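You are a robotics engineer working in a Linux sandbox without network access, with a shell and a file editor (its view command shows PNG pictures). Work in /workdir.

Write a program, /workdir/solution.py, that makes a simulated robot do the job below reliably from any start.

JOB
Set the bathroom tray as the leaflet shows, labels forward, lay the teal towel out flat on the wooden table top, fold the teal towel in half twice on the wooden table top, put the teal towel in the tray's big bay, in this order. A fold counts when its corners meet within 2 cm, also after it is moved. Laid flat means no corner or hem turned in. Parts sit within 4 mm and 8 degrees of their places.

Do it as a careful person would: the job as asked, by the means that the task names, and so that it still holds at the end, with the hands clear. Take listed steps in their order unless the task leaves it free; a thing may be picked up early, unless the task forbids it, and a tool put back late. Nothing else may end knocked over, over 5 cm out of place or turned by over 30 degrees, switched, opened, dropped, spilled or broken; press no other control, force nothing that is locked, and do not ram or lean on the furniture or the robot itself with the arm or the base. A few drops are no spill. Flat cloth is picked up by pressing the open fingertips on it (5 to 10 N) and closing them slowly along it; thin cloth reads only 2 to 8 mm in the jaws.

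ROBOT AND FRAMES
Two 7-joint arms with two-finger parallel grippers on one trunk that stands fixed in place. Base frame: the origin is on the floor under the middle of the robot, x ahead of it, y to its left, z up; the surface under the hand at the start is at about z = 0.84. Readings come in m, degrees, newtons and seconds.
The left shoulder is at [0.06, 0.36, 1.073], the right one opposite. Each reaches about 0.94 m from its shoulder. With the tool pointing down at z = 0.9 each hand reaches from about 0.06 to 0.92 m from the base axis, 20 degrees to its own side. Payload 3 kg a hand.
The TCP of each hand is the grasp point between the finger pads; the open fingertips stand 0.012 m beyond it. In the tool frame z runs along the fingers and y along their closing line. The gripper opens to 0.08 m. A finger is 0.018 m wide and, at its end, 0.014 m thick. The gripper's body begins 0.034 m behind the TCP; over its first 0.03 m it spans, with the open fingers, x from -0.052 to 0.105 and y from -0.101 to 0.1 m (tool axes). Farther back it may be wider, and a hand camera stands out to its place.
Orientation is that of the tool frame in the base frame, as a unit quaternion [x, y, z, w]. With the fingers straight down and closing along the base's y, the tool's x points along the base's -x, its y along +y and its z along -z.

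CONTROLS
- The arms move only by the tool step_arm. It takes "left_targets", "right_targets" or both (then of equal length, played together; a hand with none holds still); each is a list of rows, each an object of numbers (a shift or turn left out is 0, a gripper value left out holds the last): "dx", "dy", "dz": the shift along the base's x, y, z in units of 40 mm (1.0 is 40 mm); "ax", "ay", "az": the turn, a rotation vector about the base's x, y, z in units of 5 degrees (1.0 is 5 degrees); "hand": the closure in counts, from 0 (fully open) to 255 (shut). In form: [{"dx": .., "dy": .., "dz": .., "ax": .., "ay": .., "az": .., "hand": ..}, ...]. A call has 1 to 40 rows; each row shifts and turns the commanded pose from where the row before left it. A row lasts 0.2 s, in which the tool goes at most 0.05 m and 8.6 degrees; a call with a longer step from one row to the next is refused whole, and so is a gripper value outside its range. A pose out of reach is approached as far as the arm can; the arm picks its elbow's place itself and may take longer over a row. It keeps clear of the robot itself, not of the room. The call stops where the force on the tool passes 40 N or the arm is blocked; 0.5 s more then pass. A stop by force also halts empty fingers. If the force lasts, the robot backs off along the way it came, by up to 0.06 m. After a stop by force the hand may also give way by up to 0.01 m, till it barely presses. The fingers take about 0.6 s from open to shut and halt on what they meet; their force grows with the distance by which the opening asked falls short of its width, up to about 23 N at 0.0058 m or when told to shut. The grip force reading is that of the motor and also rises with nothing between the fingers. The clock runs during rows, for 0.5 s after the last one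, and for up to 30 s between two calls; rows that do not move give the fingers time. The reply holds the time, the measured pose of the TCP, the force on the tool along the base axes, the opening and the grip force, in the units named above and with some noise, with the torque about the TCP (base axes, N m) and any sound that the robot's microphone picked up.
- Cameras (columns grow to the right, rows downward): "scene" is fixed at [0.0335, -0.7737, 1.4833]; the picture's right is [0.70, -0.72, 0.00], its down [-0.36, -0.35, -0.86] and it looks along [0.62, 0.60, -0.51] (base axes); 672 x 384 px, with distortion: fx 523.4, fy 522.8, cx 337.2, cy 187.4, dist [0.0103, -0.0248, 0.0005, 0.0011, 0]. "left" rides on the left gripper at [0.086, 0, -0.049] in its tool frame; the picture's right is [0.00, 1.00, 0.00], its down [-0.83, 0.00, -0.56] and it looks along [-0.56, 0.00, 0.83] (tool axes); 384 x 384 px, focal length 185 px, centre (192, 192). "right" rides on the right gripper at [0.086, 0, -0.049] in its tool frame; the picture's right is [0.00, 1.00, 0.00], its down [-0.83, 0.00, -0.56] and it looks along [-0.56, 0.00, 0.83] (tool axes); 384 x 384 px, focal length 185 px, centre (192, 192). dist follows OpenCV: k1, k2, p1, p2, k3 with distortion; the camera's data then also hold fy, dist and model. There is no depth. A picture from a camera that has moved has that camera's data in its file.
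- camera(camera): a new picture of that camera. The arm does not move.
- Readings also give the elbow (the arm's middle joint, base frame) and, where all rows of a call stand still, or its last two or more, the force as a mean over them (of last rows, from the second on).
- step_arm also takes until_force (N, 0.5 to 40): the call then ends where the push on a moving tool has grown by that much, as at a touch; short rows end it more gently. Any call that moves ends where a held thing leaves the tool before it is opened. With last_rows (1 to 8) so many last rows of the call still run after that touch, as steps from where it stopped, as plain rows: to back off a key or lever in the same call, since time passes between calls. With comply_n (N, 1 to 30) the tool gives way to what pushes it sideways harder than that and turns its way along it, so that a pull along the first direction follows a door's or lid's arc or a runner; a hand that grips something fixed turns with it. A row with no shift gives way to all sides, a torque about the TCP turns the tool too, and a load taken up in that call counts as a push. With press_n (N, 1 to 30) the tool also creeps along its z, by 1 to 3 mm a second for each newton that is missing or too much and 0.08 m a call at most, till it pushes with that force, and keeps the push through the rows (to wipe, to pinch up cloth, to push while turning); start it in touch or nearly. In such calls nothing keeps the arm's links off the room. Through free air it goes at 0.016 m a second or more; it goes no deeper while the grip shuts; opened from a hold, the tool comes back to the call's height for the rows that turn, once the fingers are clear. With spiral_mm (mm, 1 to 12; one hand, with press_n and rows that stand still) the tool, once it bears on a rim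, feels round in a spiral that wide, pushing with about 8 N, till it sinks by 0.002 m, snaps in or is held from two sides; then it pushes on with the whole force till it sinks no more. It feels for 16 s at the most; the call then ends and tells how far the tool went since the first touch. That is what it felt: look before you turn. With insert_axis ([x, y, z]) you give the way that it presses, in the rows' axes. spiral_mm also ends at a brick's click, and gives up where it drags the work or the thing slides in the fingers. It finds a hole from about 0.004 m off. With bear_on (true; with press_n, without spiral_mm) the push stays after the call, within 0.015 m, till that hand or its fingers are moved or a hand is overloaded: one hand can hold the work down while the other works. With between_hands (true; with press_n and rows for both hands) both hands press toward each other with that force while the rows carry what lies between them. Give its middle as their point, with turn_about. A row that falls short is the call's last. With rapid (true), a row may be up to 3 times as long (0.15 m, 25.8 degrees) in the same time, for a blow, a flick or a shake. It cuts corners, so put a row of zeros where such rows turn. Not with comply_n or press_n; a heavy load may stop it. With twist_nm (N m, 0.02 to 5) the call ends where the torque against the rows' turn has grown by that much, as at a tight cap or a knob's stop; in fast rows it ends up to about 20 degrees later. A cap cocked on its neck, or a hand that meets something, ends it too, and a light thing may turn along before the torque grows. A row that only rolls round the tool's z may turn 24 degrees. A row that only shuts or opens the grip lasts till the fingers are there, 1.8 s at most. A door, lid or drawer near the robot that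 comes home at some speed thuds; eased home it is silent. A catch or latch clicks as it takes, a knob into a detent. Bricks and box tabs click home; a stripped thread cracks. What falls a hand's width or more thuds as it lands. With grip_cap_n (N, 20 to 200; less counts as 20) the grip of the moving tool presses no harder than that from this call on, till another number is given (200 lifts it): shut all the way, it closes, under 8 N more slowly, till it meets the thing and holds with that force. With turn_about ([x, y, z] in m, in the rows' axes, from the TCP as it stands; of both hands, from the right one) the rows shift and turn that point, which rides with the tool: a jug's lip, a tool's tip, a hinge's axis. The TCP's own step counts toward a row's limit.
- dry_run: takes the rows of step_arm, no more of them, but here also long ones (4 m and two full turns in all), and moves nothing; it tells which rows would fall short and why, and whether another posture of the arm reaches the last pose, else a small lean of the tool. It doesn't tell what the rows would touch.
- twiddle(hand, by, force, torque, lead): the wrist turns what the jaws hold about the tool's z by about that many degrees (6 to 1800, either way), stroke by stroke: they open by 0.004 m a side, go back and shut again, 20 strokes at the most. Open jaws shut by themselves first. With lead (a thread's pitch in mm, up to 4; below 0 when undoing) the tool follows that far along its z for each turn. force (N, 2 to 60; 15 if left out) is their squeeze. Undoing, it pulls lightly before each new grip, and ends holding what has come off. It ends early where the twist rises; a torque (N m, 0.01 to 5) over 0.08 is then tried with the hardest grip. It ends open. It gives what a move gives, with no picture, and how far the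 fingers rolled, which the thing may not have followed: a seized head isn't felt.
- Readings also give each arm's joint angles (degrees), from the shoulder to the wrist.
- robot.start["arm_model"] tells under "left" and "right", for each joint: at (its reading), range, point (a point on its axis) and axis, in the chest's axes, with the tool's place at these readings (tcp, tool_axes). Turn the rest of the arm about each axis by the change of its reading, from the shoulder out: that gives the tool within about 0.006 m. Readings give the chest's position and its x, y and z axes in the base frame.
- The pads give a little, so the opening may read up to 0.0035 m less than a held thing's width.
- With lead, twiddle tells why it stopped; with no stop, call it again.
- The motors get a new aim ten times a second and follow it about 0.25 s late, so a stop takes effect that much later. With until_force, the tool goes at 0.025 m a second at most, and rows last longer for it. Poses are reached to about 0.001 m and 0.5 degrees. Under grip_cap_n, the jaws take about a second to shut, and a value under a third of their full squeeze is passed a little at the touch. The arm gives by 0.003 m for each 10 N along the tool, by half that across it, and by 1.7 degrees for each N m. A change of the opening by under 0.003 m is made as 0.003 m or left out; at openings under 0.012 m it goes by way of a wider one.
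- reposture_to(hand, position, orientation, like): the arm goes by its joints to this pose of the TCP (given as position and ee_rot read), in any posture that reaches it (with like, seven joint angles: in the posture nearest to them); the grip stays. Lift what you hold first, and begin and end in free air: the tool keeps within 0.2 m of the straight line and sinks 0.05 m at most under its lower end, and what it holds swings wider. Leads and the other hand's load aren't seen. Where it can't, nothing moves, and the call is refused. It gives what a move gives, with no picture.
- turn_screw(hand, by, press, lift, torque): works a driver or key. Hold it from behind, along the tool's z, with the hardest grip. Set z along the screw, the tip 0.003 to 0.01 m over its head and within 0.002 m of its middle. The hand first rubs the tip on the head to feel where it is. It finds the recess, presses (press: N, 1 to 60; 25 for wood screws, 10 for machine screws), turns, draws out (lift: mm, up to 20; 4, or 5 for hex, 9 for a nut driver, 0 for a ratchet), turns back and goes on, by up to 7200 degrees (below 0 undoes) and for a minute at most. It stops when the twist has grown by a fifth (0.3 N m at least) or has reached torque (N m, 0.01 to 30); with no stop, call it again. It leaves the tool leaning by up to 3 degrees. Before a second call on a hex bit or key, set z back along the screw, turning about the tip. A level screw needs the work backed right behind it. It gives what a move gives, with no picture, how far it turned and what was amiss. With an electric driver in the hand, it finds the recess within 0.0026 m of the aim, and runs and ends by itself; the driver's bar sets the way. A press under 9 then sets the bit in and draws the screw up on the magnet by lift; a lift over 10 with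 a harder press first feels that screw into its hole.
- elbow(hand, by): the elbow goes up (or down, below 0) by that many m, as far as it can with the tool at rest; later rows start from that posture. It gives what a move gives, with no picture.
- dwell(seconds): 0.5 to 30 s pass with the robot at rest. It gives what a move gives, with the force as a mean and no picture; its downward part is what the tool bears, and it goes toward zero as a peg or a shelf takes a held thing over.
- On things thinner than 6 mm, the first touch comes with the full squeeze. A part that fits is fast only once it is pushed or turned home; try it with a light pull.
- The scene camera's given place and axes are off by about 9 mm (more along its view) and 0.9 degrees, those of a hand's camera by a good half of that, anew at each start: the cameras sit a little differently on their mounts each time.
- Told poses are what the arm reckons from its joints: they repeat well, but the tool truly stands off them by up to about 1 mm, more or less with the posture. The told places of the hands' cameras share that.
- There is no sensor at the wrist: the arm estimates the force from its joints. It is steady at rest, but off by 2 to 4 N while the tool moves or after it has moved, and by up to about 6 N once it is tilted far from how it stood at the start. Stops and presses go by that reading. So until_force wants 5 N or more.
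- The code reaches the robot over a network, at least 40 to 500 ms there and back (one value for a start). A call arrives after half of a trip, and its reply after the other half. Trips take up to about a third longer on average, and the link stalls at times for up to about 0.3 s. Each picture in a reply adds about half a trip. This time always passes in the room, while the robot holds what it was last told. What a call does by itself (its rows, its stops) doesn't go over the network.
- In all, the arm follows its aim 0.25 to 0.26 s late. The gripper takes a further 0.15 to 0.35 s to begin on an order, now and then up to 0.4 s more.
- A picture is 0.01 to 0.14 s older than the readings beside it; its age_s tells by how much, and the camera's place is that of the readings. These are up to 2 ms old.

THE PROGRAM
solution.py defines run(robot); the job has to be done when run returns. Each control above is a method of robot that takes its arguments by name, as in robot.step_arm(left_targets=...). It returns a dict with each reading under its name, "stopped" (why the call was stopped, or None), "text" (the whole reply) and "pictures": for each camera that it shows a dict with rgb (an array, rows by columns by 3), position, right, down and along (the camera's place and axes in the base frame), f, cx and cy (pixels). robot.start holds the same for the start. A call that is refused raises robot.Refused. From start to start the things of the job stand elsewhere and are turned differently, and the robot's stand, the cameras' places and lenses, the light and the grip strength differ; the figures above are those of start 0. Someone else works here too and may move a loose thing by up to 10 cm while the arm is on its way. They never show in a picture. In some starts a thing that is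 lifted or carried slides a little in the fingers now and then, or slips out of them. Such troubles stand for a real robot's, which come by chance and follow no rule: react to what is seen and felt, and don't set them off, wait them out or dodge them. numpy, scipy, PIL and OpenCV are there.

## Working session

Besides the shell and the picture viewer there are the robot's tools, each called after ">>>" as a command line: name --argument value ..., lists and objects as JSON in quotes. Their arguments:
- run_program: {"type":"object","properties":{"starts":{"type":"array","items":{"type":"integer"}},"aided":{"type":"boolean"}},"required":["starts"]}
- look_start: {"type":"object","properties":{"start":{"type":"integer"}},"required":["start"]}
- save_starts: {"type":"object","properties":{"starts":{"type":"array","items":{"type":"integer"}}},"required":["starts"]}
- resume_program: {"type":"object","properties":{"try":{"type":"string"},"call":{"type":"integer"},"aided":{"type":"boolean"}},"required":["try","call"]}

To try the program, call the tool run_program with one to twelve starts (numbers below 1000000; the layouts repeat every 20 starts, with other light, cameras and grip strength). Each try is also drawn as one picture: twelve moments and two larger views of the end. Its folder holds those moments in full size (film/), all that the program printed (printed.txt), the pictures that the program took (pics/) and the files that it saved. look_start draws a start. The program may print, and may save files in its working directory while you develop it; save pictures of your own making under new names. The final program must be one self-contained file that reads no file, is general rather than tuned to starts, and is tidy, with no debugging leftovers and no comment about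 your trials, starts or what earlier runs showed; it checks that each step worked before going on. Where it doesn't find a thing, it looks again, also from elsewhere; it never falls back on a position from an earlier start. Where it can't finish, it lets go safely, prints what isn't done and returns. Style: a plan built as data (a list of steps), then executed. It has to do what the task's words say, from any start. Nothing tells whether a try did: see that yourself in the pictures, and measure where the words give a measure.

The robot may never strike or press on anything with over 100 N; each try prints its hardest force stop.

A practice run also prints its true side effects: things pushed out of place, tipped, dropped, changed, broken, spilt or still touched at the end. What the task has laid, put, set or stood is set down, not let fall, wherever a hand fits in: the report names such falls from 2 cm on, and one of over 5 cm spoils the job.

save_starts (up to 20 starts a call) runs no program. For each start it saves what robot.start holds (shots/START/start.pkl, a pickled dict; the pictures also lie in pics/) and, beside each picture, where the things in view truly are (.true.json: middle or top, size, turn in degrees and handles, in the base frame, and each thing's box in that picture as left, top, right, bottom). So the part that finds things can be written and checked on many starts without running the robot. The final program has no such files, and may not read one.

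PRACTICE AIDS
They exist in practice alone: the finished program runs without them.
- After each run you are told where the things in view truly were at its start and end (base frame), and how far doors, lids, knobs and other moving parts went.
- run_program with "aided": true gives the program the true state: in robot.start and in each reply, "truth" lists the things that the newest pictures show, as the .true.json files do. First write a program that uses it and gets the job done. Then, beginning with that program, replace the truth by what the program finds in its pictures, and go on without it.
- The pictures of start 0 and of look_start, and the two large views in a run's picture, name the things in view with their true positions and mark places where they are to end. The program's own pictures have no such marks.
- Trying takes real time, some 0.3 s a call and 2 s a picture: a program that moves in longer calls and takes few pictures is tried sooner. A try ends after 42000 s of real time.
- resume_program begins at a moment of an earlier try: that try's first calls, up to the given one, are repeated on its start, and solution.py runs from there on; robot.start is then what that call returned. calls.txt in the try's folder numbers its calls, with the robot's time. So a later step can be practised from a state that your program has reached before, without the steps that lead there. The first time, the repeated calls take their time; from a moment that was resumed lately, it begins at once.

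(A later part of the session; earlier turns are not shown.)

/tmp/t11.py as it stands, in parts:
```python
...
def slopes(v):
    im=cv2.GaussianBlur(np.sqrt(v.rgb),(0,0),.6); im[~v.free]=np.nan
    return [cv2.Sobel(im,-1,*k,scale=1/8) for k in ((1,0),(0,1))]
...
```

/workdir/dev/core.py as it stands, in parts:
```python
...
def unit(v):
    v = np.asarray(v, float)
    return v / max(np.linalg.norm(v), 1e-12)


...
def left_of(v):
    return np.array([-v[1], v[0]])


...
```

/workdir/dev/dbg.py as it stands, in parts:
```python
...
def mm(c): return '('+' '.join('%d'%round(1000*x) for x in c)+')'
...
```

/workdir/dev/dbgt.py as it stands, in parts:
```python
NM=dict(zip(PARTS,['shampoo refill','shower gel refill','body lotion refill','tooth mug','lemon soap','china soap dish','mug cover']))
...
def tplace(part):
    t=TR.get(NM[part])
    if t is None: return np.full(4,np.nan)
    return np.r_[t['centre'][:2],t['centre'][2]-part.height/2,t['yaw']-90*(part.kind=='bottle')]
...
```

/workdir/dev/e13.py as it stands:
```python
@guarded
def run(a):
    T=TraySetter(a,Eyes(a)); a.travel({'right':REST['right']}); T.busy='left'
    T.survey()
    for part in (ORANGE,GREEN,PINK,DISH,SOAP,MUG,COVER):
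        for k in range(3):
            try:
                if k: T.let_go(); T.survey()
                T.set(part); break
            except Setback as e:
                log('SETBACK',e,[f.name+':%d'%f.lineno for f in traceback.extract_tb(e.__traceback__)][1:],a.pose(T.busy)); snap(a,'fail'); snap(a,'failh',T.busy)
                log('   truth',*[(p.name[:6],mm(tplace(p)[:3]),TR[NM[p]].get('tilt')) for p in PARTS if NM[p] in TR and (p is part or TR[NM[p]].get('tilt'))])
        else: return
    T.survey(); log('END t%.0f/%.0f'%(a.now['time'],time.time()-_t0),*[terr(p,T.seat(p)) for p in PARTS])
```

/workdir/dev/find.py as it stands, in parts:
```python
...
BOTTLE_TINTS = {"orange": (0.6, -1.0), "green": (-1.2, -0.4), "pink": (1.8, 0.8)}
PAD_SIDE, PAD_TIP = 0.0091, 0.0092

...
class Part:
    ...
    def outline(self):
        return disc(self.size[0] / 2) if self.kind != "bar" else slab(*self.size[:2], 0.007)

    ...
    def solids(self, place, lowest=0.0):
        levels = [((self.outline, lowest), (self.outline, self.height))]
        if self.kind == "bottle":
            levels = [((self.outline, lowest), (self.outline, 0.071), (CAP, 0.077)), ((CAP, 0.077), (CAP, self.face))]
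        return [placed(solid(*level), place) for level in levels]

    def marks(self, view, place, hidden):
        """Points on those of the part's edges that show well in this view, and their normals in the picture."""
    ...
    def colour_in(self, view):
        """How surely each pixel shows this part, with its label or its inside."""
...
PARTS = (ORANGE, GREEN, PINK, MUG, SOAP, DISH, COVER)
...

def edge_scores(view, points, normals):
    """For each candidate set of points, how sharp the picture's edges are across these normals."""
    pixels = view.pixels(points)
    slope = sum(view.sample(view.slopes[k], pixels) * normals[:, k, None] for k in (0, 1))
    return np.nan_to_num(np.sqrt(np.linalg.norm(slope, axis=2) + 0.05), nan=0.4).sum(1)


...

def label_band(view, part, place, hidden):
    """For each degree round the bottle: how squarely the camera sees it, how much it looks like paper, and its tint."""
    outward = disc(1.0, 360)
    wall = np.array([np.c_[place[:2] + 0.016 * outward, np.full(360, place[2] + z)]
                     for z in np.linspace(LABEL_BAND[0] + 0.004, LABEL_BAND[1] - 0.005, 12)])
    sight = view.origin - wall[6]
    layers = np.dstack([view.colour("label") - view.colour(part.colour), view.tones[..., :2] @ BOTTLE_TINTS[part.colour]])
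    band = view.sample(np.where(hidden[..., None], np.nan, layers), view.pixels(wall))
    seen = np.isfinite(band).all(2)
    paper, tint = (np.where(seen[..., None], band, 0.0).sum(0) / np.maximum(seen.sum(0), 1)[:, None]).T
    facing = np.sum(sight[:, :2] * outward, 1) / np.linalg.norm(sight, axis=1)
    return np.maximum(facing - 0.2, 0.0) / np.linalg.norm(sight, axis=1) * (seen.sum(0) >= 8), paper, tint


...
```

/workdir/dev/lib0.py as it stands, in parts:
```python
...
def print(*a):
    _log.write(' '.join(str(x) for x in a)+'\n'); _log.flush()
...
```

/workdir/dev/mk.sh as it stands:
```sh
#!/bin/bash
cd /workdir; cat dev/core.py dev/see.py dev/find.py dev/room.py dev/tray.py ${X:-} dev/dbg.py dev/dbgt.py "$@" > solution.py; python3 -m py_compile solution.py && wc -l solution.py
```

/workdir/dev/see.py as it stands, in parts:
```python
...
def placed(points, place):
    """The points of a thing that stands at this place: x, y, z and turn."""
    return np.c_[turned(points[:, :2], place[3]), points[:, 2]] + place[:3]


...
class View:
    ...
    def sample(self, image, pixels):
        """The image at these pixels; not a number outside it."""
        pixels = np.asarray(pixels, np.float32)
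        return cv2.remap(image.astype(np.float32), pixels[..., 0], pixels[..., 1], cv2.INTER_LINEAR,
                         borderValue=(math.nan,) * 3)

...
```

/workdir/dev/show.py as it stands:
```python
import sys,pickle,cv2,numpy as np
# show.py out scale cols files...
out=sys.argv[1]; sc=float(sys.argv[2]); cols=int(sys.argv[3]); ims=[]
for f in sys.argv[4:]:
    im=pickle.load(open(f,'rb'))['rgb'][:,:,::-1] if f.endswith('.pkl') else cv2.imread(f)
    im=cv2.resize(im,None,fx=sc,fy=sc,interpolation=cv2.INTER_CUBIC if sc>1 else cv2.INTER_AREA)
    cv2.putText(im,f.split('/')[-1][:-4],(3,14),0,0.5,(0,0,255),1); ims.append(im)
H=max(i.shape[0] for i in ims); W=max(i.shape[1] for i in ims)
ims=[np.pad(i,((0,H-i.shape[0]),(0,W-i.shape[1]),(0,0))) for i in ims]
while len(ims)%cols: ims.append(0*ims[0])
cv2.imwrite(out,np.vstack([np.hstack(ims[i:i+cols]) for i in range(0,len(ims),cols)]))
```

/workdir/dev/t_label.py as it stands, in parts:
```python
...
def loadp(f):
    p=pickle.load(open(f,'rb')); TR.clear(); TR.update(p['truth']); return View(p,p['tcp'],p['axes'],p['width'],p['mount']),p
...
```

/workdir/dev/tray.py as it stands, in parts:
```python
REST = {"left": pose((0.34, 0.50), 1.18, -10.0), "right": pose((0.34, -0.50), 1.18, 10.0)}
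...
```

```bash
cd /workdir; for s in 416; do echo "## $s"; grep -v -E 'JOINTS|unseen' runs/023_start$s/log.txt | sed -n '/TRANSFER right soap dish/,$p' | grep -v -E 'took|inhand|bottle' | sed -E 's/ q[0-9./]+//; s/landed/L/; s/\.0\b//g; s/, /,/g' | cut -c1-100 | head -56; done; grep -A6 'p14 inhand' runs/023_start416/log.txt | grep -v JOINTS | cut -c1-150
```

```text
## 416
t229 TRANSFER right soap dish cost 2.1 yaw -10->90 lean 0 to (-104 98 22)
  L [0,0] [0.4,-0.1,9.6,0.1,-0,0.3] [-1.2,-1.1,0.8] True
  L [-0,1.4] [0.2,1.8,9.3,0.2,-0.1,-0.1] [-0.1,0,0.7] True
  L [0,-1.4] [-0.2,-1,3.5,0.1,0,-0.2] [-1.2,-0.5,1.6] True
  L [-1.4,-0] [-0.8,-0.5,3.5,-0.4,0.1,0.2] [-0.2,1,0.2] True
  L [1.4,0] [1.2,0.9,3.4,-0,0,-0.2] [-0.9,0.1,0.4] True
  L [-0,3] [0.5,3.3,3.4,0.5,0,-0] [-0.9,-1.6,2.3] True
  L [0,-3] [-0.7,-2.9,3.6,-0,0.1,0.2] [-0.5,0.9,1.3] True
  L [-3,-0] [-2.1,-0.1,3.5,-0.1,0,-0.2] [0.5,0.8,1.4] True
  L [3,0] [2.6,0.1,3.4,0.1,0,-0] [-1.1,1.1,0.8] True
SETBACK the soap dish does not go into its place ['set:1154','set_down:1112'] [0.3536,0.06,0.8875,90
   truth ('soap d','(354 61 862)',0)
tray left [0.4573,-0.037,0.84,-0.2053] [-0.0009,0.0029,-0.0099,0.0084,0.0117,0.0041]
 p46 loc mug (1 1 0)
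 p46 loc soap (1 1 0) -0
 p46 loc soap dish (2 2 0) 1
 p46 loc mug cover (1 1 0)
 p47 loc soap dish (0 2 0) -0
t286 TRANSFER right soap dish cost 2.7 yaw -10->90 lean 0 to (-104 98 22)
  L [0,0] [0.6,0.5,5.7,0.4,0.2,0] [-1.6,0.6,1.7] True
  L [0,1.4] [-0.1,1.5,5.8,-0.2,0.2,-0] [0.3,-0.5,0.8] True
  L [-0,-1.4] [0.3,-1.6,0.1,0.2,-0.2,0] [-1,0,2.3] True
 p49 loc soap dish (1 1 0) 0
 p50 loc soap (1 2 0) -0
t309 TRANSFER right soap cost 1 yaw 78->90 lean 0 to (-104 98 33)
  L [0,0] [-0.6,0.2,-0.2,0,-0.2,0] [-0.7,0.4,2] True
 p52 loc soap (1 4 0) -0
 p53 loc soap (1 5 0) -0
t324 TRANSFER right soap cost 0.2 yaw 90->90 lean 0 to (-104 98 33)
  L [0,0] [0.1,0.8,0.3,-0.2,0.1,-0.1] [0.2,-0.6,1.8] True
 p55 loc soap (1 -6 0) 1
 p56 loc soap (1 -7 0) 1
t338 TRANSFER right soap cost 0.3 yaw 90->90 lean 0 to (-104 98 33)
  L [0,0] [0.3,-0,9,0.4,-0.3,0.2] [-2,0.2,0.1] True
  L [0,1.4] [0.2,1.2,8.9,-0.2,0.2,-0] [-0.9,-0.9,1.6] True
  L [-0,-1.4] [0.3,-1.1,8.8,-0.3,0.2,0.2] [-0.6,1.3,0.7] True
  L [-1.4,0] [-1.3,0.8,8.7,0.4,-0.2,-0] [0.3,-0.1,1.7] True
  L [1.4,-0] [1.3,-1,8.8,-0.3,-0.2,0] [-1.2,-0.5,1.1] True
  L [0,3] [-0,3.4,9,0.4,0.2,-0.1] [-0.4,-0.9,1.7] True
  L [-0,-3] [-0.7,-2.4,0.1,-0.2,-0.2,0] [-0.2,0.8,0.9] True
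 p58 loc soap (1 1 0) -0
 p59 loc soap (1 1 0) 0
t366 TRANSFER right soap cost 0.2 yaw 90->90 lean 0 to (-104 98 33)
  L [0,0] [-0.1,0.9,-0.1,-0.2,-0.2,-0.1] [-0.6,-0.7,4.4] False
 p61 loc soap (1 3 0) -1
 p62 loc soap (1 4 0) -1
t380 TRANSFER right soap cost 0.2 yaw 89->90 lean 0 to (-104 98 33)
  L [0,0] [-0.1,0.2,0.1,-0.2,0,0.2] [-1.7,-0.2,1.6] True
 p64 loc soap (1 1 0) -0
 p65 loc soap (1 1 0) -0
t394 TRANSFER right soap cost 0.2 yaw 90->90 lean 0 to (-104 98 33)
  L [0,0] [-0.3,-0.5,0.1,0,-0.2,0.3] [0,-0.1,-0.4] True
 p67 loc soap (1 -8 0) -0
 p68 loc soap (1 1 0) 0
t409 TRANSFER right soap cost 0.1 yaw 90->90 lean 0 to (-104 98 33)
  L [0,0] [1.4,-0.1,-0.2,0,-0.2,-0.2] [0.6,0,1.5] True
  p14 inhand (0 -9 11) -2 TILT9 w 0.021
  landed [0.0, 0.0] [1.7, -0.2, 9.1, 0.1, 0.2, 0.2] [-1.0, -0.7, 0.4] True
   unseen
```

```bash
cd /workdir; R=runs/023_start416; python3 dev/show.py v/a.png 1.0 4 $R/p052.pkl $R/p055.pkl $R/p056.pkl $R/p067.pkl $R/p014.pkl runs/023_start414/p046.pkl runs/023_start414/p054.pkl $R/p051.pkl; grep -h inhand runs/02[13]_*/log.txt | awk '{print $3,$4,$5}' | sort | uniq -c | awk '{print $4}' | sort | uniq -c | tr '\n' ' '; grep -E 'inhand \(.* ([2-9]|1[0-9])\)' runs/02[13]_*/log.txt | cut -c6-90
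```

```text
      9 -1)      23 0)      11 1)       1 11)       1 2)       1 4)       2 5) 023_start414/log.txt:  p6 inhand (1 -1 2) 1 TILT1 w 0.0211
023_start414/log.txt:  p54 inhand (1 -3 5) 0 TILT2 w 0.0452
023_start416/log.txt:  p14 inhand (0 -9 11) -2 TILT9 w 0.021
023_start416/log.txt:  p40 inhand (0 -1 4) 0 TILT1 w 0.0456
023_start418/log.txt:  p36 inhand (0 0 5) 0 w 0.045
```

View /workdir/v/a.png

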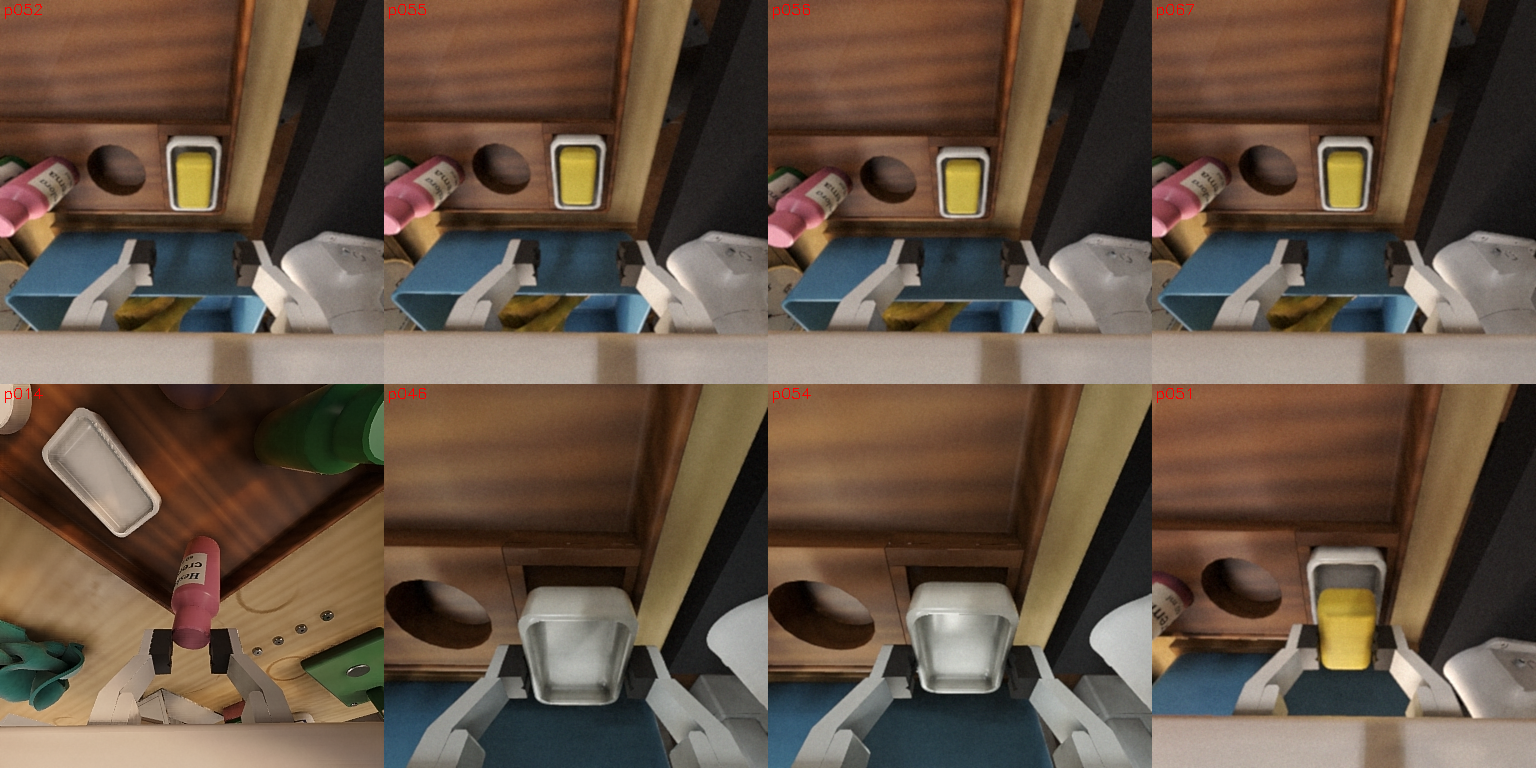

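```bash
cd /workdir
python3 - <<'E'
def sub(f,a,b,n=1):
    s=open(f).read(); assert s.count(a)>=1,(f,a); open(f,'w').write(s.replace(a,b,n))
s=open('dev/find.py').read()
a=s.index('def edge_scores'); b=s.index('def label_band')
s=s[:a]+'''class Template:
    """The edges by which a part at about this place is known in these views: sharp ones, and the rim of its colour."""

    def __init__(self, views, part, place, hidden, lowest=0.0):
        self.sharp = [(view, *part.marks(view, place, mask)) for view, mask in zip(views, hidden)]
        self.rims = [(view, *view.outline(part.solids(place, lowest), 2.5), np.where(mask, np.nan, part.colour_in(view)))
                     for view, mask in zip(views, hidden)]

    def scores(self, moved):
        """How sharp the edges are, and how well the colour's rim is met, for each of the ways in which the points are moved."""
        sharp, rim = [], []
        for view, points, normals in self.sharp:
            if len(points):
                pixels = view.pixels(moved(points))
                slope = sum(view.sample(view.slopes[k], pixels) * normals[:, k, None] for k in (0, 1))
                sharp.append(np.nan_to_num(np.sqrt(np.linalg.norm(slope, axis=2) + 0.05), nan=0.4))
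        for view, points, normals, colour in self.rims:
            pixels = view.pixels(moved(points))
            rim.append(np.nan_to_num(view.sample(colour, pixels - 1.5 * normals) - view.sample(colour, pixels + 1.5 * normals), nan=0.2))
        rim = np.hstack(rim)
        sharp = np.hstack([np.zeros((len(rim), 5)), *sharp])
        return sharp.mean(1), rim.mean(1)


def grid(*ticks):
    return np.stack(np.meshgrid(*ticks, indexing="ij"), -1).reshape(-1, len(ticks))


def fit_part(views, part, place, hidden, window=0.012):
    """Shifts and turns the part to where its edges best meet those of the pictures; also tells how sharp they are."""
    place = place.copy()
    for step, count in ((0.001, round(window / 0.001)), (0.0005, 3), (0.0002, 3)):
        ticks = np.arange(-count, count + 1) * step
        shifts, template = grid(ticks, ticks, [0.0]), Template(views, part, place, hidden, 0.25 * part.height)
        options = []
        for turn in np.arange(-3, 4) * step * 2000 if part.kind == "bar" else [0.0]:
            sharp, rim = template.scores(lambda points: placed(points - place[:3], (*place[:3], turn)) + shifts[:, None])
            score = sharp + RIM_WEIGHT[part.colour] * rim - 2e-4 * np.linalg.norm(shifts, axis=1) - 1e-7 * abs(turn)
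            options.append((score.max(), sharp[score.argmax()], *shifts[score.argmax()], turn))
        place += max(options)[2:]
    return place, max(options)[1]


def fit_held(view, part, place, facing):
    """How far the foot of a held part hangs from this place, after it may have slid down and swung in the fingers."""
    template = Template([view], part, place, [np.zeros_like(view.free)])
    pivot, across = place[2] + part.grip, left_of(facing)
    spread = np.array([0.02, 0.01, 0.002] if part.height > 0.05 else [0.0, 0.0, 0.003])
    best, slides = np.zeros(4), np.arange(-0.002, 0.0161, 0.001)

    def moved(points, options):
        share = (pivot - points[:, 2]) / part.grip
        along, aside, shift, slide = options.T[..., None]
        level = (along * share + shift)[..., None] * facing + (aside * share)[..., None] * across
        return points + np.dstack([level, np.broadcast_to(-slide, level.shape[:2])])

    for scale, counts_ in ((1.0, (5, 3, 1)), (0.2, (3, 3, 2))):
        ticks = [np.unique(np.linspace(-1, 1, 2 * count + 1) * scale * size) for count, size in zip(counts_, spread)]
        options = best + grid(*ticks, slides if scale == 1.0 else np.arange(-2, 3) * 0.0005)
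        sharp, rim = template.scores(lambda points: moved(points, options))
        best = options[np.argmax(sharp + RIM_WEIGHT[part.colour] * rim - np.abs(options) @ [4.0, 4.0, 15.0, 4.0])]
    return moved(place[None, :3], best[None])[0, 0] - place[:3]


'''+s[b:]
s=s.replace('PAD_SIDE, PAD_TIP =','RIM_WEIGHT = {"orange": 0.5, "green": 0.7, "pink": 0.7, "blue": 0.5, "yellow": 1.5, "white": 0.5}\nPAD_SIDE, PAD_TIP =')
open('dev/find.py','w').write(s)
E
dev/mk.sh dev/e13.py; cat > dev/t_held.py <<'E'
exec(open('/workdir/dev/t_label.py').read().split("if __name__")[0])
log=lambda *a:0
def one(d):
    L=[l for l in open(d+'/log.txt')]; E={}; out=[]; part=None
    for l in L:
        if m:=re.search(r'TRANSFER \w+ (.*) cost',l): part=[q for q in PARTS if q.name==m[1]][0]
        if m:=re.match(r'  p(\d+) inhand',l):
            v,p=loadp(d+'/p%03d.pkl'%int(m[1])); t=tplace(part); lean=math.degrees(math.acos(-v.tool[2,2]))
            facing=unit(left_of(v.tool[:2,1])*-1); pl=np.r_[v.tcp[:2]+0.004*(lean>42)*facing,v.tcp[2]-part.grip,t[3]]
            t0=time.time(); f=fit_held(v,part,pl,facing); c=t[:3]-pl[:3]; true=c*np.array([part.grip/(part.grip-part.height/2)]*2+[1]) if part.height>.05 and TR[NM[part]].get('tilt',0)>3 else c
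            e=f-true; e=np.r_[e[:2]@facing,e[:2]@left_of(facing),e[2]]; E.setdefault(part.kind+part.colour,[]).append(e)
            if np.abs(e).max()>0.003 or np.abs(true).max()>.0035: out.append('%s p%s %s lean%.0f true%s est%s'%(d[-3:],m[1],part.name,lean,mm(true),mm(f)))
    return E,out
import multiprocessing as mp
A={}
for E,out in mp.Pool(2).map(one,sorted(glob.glob('/workdir/runs/0%s_*'%sys.argv[1]))):
    for k in E: A.setdefault(k,[]).extend(E[k])
    for o in out: print(o)
for k,e in A.items(): e=np.array(e)*1e3; print(k,len(e),'mean',e.mean(0).round(1),'sd',e.std(0).round(1))
E
time OMP_NUM_THREADS=1 python3 dev/t_held.py '2[13]' | tail -30
```

```text
1283 solution.pymultiprocessing.pool.RemoteTraceback: 
"""
Traceback (most recent call last):
  File "/workdir/dev/t_held.py", line 8, in one
    v,p=loadp(d+'/p%03d.pkl'%int(m[1])); t=tplace(part); lean=math.degrees(math.acos(-v.tool[2,2]))
                                                                           ~~~~~~~~~^^^^^^^^^^^^^^
ValueError: math domain error
"""

The above exception was the direct cause of the following exception:

Traceback (most recent call last):
  File "/workdir/dev/t_held.py", line 16, in <module>
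    for E,out in mp.Pool(2).map(one,sorted(glob.glob('/workdir/runs/0%s_*'%sys.argv[1]))):
                 ~~~~~~~~~~~~~~^^^^^^^^^^^^^^^^^^^^^^^^^^^^^^^^^^^^^^^^^^^^^^^^^^^^^^^^^^
ValueError: math domain error

real	0m13.361s
user	0m22.132s
sys	0m2.716s
```

```bash
cd /workdir; sed -i 's/math.acos(-v.tool\[2,2\])/math.acos(min(1,-v.tool[2,2]))/' dev/t_held.py; time OMP_NUM_THREADS=1 python3 dev/t_held.py '2[13]' 2>&1 | tail -40
```

```text
303 p18 mug lean0 true(-2 -2 0) est(-9 0 1)
307 p27 mug lean0 true(1 -1 0) est(5 -12 0)
307 p33 soap dish lean0 true(1 1 0) est(0 4 -2)
307 p36 soap lean0 true(1 0 2) est(0 4 1)
313 p9 orange bottle lean45 true(1 0 0) est(4 1 -1)
313 p31 mug lean0 true(-1 1 0) est(5 -9 0)
313 p45 mug cover lean0 true(0 0 1) est(0 0 -15)
401 p13 orange bottle lean45 true(-2 0 -1) est(3 1 0)
401 p29 mug lean0 true(0 1 0) est(-7 2 0)
401 p32 soap dish lean0 true(-1 -1 0) est(0 4 -1)
401 p35 soap lean0 true(0 0 1) est(0 4 0)
406 p24 green bottle lean25 true(0 0 0) est(3 4 -1)
406 p35 soap lean0 true(1 1 1) est(0 4 0)
408 p30 mug lean0 true(0 1 0) est(3 -8 0)
414 p20 green bottle lean0 true(1 0 -1) est(-3 2 0)
414 p54 soap dish lean0 true(-1 3 -5) est(0 0 -6)
416 p14 pink bottle lean0 true(0 19 -11) est(6 8 0)
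416 p17 mug lean0 true(0 0 -1) est(-8 1 -2)
416 p20 orange bottle lean45 true(0 -1 0) est(-1 5 -1)
416 p32 green bottle lean25 true(-2 0 0) est(1 4 -1)
416 p40 soap dish lean0 true(0 1 -4) est(0 1 -3)
416 p48 soap dish lean0 true(1 0 1) est(0 3 -1)
416 p54 soap lean0 true(1 -4 0) est(0 3 -3)
416 p57 soap lean0 true(0 7 0) est(0 0 -4)
416 p60 soap lean0 true(0 -1 1) est(0 4 -1)
416 p63 soap lean0 true(0 -4 0) est(0 3 -3)
416 p72 soap lean0 true(0 -5 0) est(0 2 -3)
418 p13 orange bottle lean50 true(0 -1 -1) est(2 3 -2)
418 p25 green bottle lean25 true(-1 1 0) est(0 5 -2)
418 p36 soap dish lean0 true(0 0 -5) est(0 0 -4)
bottleorange 23 mean [ 0.9  0.8 -0.3] sd [2.  1.1 1.1]
cupblue 16 mean [ 2.2 -0.9  0.1] sd [4.7 2.8 0.8]
bottlegreen 23 mean [ 0.7  1.4 -0.2] sd [1.5 1.4 1. ]
bottlepink 12 mean [0.1 0.1 1.3] sd [3.5 1.7 3.1]
barwhite 12 mean [ 1.1 -0.  -0.7] sd [1.9 0.7 1. ]
baryellow 15 mean [ 2.4  0.3 -1. ] sd [3.5 0.4 1.9]
lidwhite 7 mean [-0.1 -0.  -2.4] sd [0.5 0.5 5.5]
real	0m13.847s
user	0m21.346s
sys	0m2.714s
```

```bash
cd /workdir; ls; ls dev; wc -l dev/*.py; cat dev/mk.sh; cat dev/core.py
```

```text
__pycache__
dev
pics
runs
shots
solution.py
start0
v
core.py
dbg.py
dbgt.py
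e1.py
e10.py
e11.py
e12.py
e13.py
e14.py
e15.py
e2.py
e3.py
e4.py
e5.py
e6.py
e7.py
e8.py
e9.py
find.py
last.sh
lib0.py
mk.sh
mock.py
multi.sh
rect.py
room.py
see.py
show.py
t_held.py
t_label.py
t_label2.py
t_like.py
t_plan.py
tray.py
tw0.py
vt.py
   193 dev/core.py
    38 dev/dbg.py
    33 dev/dbgt.py
    13 dev/e1.py
    25 dev/e10.py
    32 dev/e11.py
    27 dev/e12.py
    14 dev/e13.py
    36 dev/e14.py
     8 dev/e15.py
    22 dev/e2.py
    10 dev/e3.py
    16 dev/e4.py
     8 dev/e5.py
    22 dev/e6.py
    66 dev/e7.py
    20 dev/e8.py
    13 dev/e9.py
   332 dev/find.py
   104 dev/lib0.py
    26 dev/mock.py
    13 dev/rect.py
   106 dev/room.py
   143 dev/see.py
    11 dev/show.py
    19 dev/t_held.py
    24 dev/t_label.py
    19 dev/t_label2.py
    23 dev/t_like.py
    18 dev/t_plan.py
   424 dev/tray.py
    88 dev/tw0.py
    22 dev/vt.py
  1968 total
#!/bin/bash
cd /workdir; cat dev/core.py dev/see.py dev/find.py dev/room.py dev/tray.py ${X:-} dev/dbg.py dev/dbgt.py "$@" > solution.py; python3 -m py_compile solution.py && wc -l solution.py
import itertools
import math
from dataclasses import dataclass

import cv2
import numpy as np
from scipy import ndimage, optimize
from scipy.sparse import csgraph
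from scipy.spatial.transform import Rotation

HANDS = ("left", "right")
SHOULDER = {"left": np.array([0.06, 0.36, 1.073]), "right": np.array([0.06, -0.36, 1.073])}
SIDE = {"left": 1.0, "right": -1.0}
TOOL_DOWN = np.diag([-1.0, 1.0, -1.0])
TABLE = 0.84
FINGERTIP = 0.012
WRIST_REACH = 0.705


class Setback(Exception):
    """A step did not work out; it may be tried again."""


def unit(v):
    v = np.asarray(v, float)
    return v / max(np.linalg.norm(v), 1e-12)


def heading(v):
    return math.degrees(math.atan2(v[1], v[0]))


def towards(degrees):
    return np.array([math.cos(math.radians(degrees)), math.sin(math.radians(degrees))])


def left_of(v):
    return np.array([-v[1], v[0]])


def wrap(angle, period=360.0):
    return (angle + period / 2) % period - period / 2


def turned(v, degrees):
    """The plane vector or vectors v, turned about the origin."""
    c, s = towards(degrees)
    return np.asarray(v, float) @ np.array([[c, s], [-s, c]])


def pose(xy, z, yaw, lean=(0.0, 0.0)):
    """A tool pose: the TCP, the way its camera faces, and the way and degrees its fingers lean."""
    return np.array([xy[0], xy[1], z, yaw, lean[0], lean[1]], float)


def shifted(p, dx=0.0, dy=0.0, dz=0.0):
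    return p + np.array([dx, dy, dz, 0, 0, 0])


def tool_axes(p):
    lean = Rotation.from_rotvec([p[5], -p[4], 0.0], degrees=True)
    return (lean * Rotation.from_euler("z", p[3], degrees=True)).as_matrix() @ TOOL_DOWN


def bearing(hand, xy):
    return heading(np.asarray(xy[:2]) - SHOULDER[hand][:2])


def wrist_angles(hand, p):
    """About what the last two joints read at this pose with the elbow up: the wrist's bend, and its turn (-209 to 119)."""
    axes = tool_axes(p)
    along, centre = axes[:, 2], p[:3] - 0.207 * axes[:, 2] - SHOULDER[hand]
    forearm, outward = np.r_[unit(centre[:2]), 0.0], np.zeros(3)
    for _ in range(5):
        outward = unit(outward + unit(forearm - forearm @ along * along))
        wrist = centre - 0.088 * outward
        span = np.linalg.norm(wrist)
        slope = math.asin(wrist[2] / span) - math.acos(min((span ** 2 + 0.0476) / (0.7856 * span), 1.0)) - 0.2116
        forearm = np.r_[unit(wrist[:2]) * math.cos(slope), math.sin(slope)]
    upright = SIDE[hand] * (p[3] - bearing(hand, p))
    turn = SIDE[hand] * heading(-outward @ axes)
    return math.degrees(math.acos(forearm @ along)), upright + wrap(turn - upright)


def easy_yaw(hand, xy, yaw, period=360.0):
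    """The equivalent of the yaw that is nearest to the middle of the wrist's range."""
    middle = bearing(hand, xy) - 45.0 * SIDE[hand]
    return middle + wrap(yaw - middle, period)


def wrist_distance(hand, p):
    along = tool_axes(p)[:, 2]
    v = p[:3] - 0.207 * along - SHOULDER[hand]
    axial = v @ along
    return math.hypot(math.sqrt(max(v @ v - axial * axial, 0.0)) - 0.088, axial)


def in_reach(hand, p):
    """The pose, leaning away from the shoulder as far as is needed to reach it."""
    p = p.copy()
    for _ in range(70):
        if wrist_distance(hand, p) <= WRIST_REACH:
            break
        p[4:] += towards(bearing(hand, p))
    return p


def counts(opening):
    return float(np.clip(255.0 * (1.0 - opening / 0.08), 0.0, 255.0))


class Arms:
    """Moves the two arms along straight lines between poses and keeps the newest readings."""

    def __init__(self, robot):
        self.robot = robot
        self.now = robot.start

    def call(self, control, **arguments):
        try:
            reply = getattr(self.robot, control)(**arguments)
        except self.robot.Refused as refusal:
            raise Setback(f"{control} was refused: {refusal}") from refusal
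        if "left_position" in reply:
            self.now = reply
        return reply

    def axes(self, hand):
        return Rotation.from_quat(self.now[hand + "_ee_rot"]).as_matrix()

    def pose(self, hand):
        place, axes = np.array(self.now[hand + "_position"], float), self.axes(hand)
        lean = unit(axes[:2, 2]) * math.degrees(math.acos(np.clip(-axes[2, 2], -1, 1)))
        upright = Rotation.from_rotvec([-lean[1], lean[0], 0.0], degrees=True).as_matrix() @ axes
        about = bearing(hand, place) + SIDE[hand] * self.now[hand + "_joint angles"][6]
        return pose(place, place[2], about + wrap(heading(-upright[:, 0]) - about), lean)

    def width(self, hand):
        return self.now[hand + "_width"]

    def push(self, hand):
        return self.now[hand + "_ft_force"][2]

    def move(self, paths, step=0.045, turn=8.0, opening=None, rest=0, **options):
        """Takes each hand through its list of poses; the hands pass their poses together."""
        paths = {h: [self.pose(h)] + list(np.atleast_2d(path)) for h, path in paths.items()}
        rows = {h: [] for h in paths}
        for leg in range(1, len(next(iter(paths.values())))):
            spans = [path[leg] - path[leg - 1] for path in paths.values()]
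            need = max(max(np.linalg.norm(s[:3]) / step, np.linalg.norm(s[3:]) / turn) for s in spans)
            for hand, path in paths.items():
                stops = np.linspace(path[leg - 1], path[leg], max(1, math.ceil(need - 1e-6)) + 1)
                rows[hand] += [self.row(a, b) for a, b in zip(stops, stops[1:])]
        for hand_rows in rows.values():
            hand_rows += [{} for _ in range(rest)]
            if opening is not None:
                hand_rows[0]["hand"] = counts(opening)
        if step > 0.05 or turn > 8.3:
            options["rapid"] = True
        return self.play(rows, **options)

    def travel(self, paths, **options):
        """A brisk move through free air."""
        return self.move(paths, step=0.08, turn=20.0, **options)

    @staticmethod
    def row(a, b):
        turn = Rotation.from_matrix(tool_axes(b) @ tool_axes(a).T).as_rotvec(degrees=True)
        values = np.r_[(b[:3] - a[:3]) / 0.04, turn / 5.0]
        return {key: float(v) for key, v in zip(("dx", "dy", "dz", "ax", "ay", "az"), values)}

    def play(self, rows, **options):
        for first in range(0, len(next(iter(rows.values()))), 40):
            reply = self.call("step_arm", **{h + "_targets": r[first:first + 40] for h, r in rows.items()}, **options)
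            if reply["stopped"]:
                if "until_force" in options:
                    break
                raise Setback(reply["stopped"])
        return reply

    def grip(self, hands, openings, **options):
        """Takes the fingers through these openings with the arms at rest."""
        return self.play({h: [{"hand": counts(o)} for o in np.atleast_1d(openings)] for h in hands}, **options)

    def miss(self, hand, goal):
        """How far the hand stands from the pose: in m and in degrees."""
        turn = Rotation.from_matrix(tool_axes(goal) @ self.axes(hand).T).magnitude()
        return np.linalg.norm(self.pose(hand)[:3] - goal[:3]), math.degrees(turn)

    def check(self, hand, goal):
        distance, angle = self.miss(hand, goal)
        if distance > 0.008 or angle > 4.0:
            raise Setback(f"the {hand} hand fell short of its goal")
```

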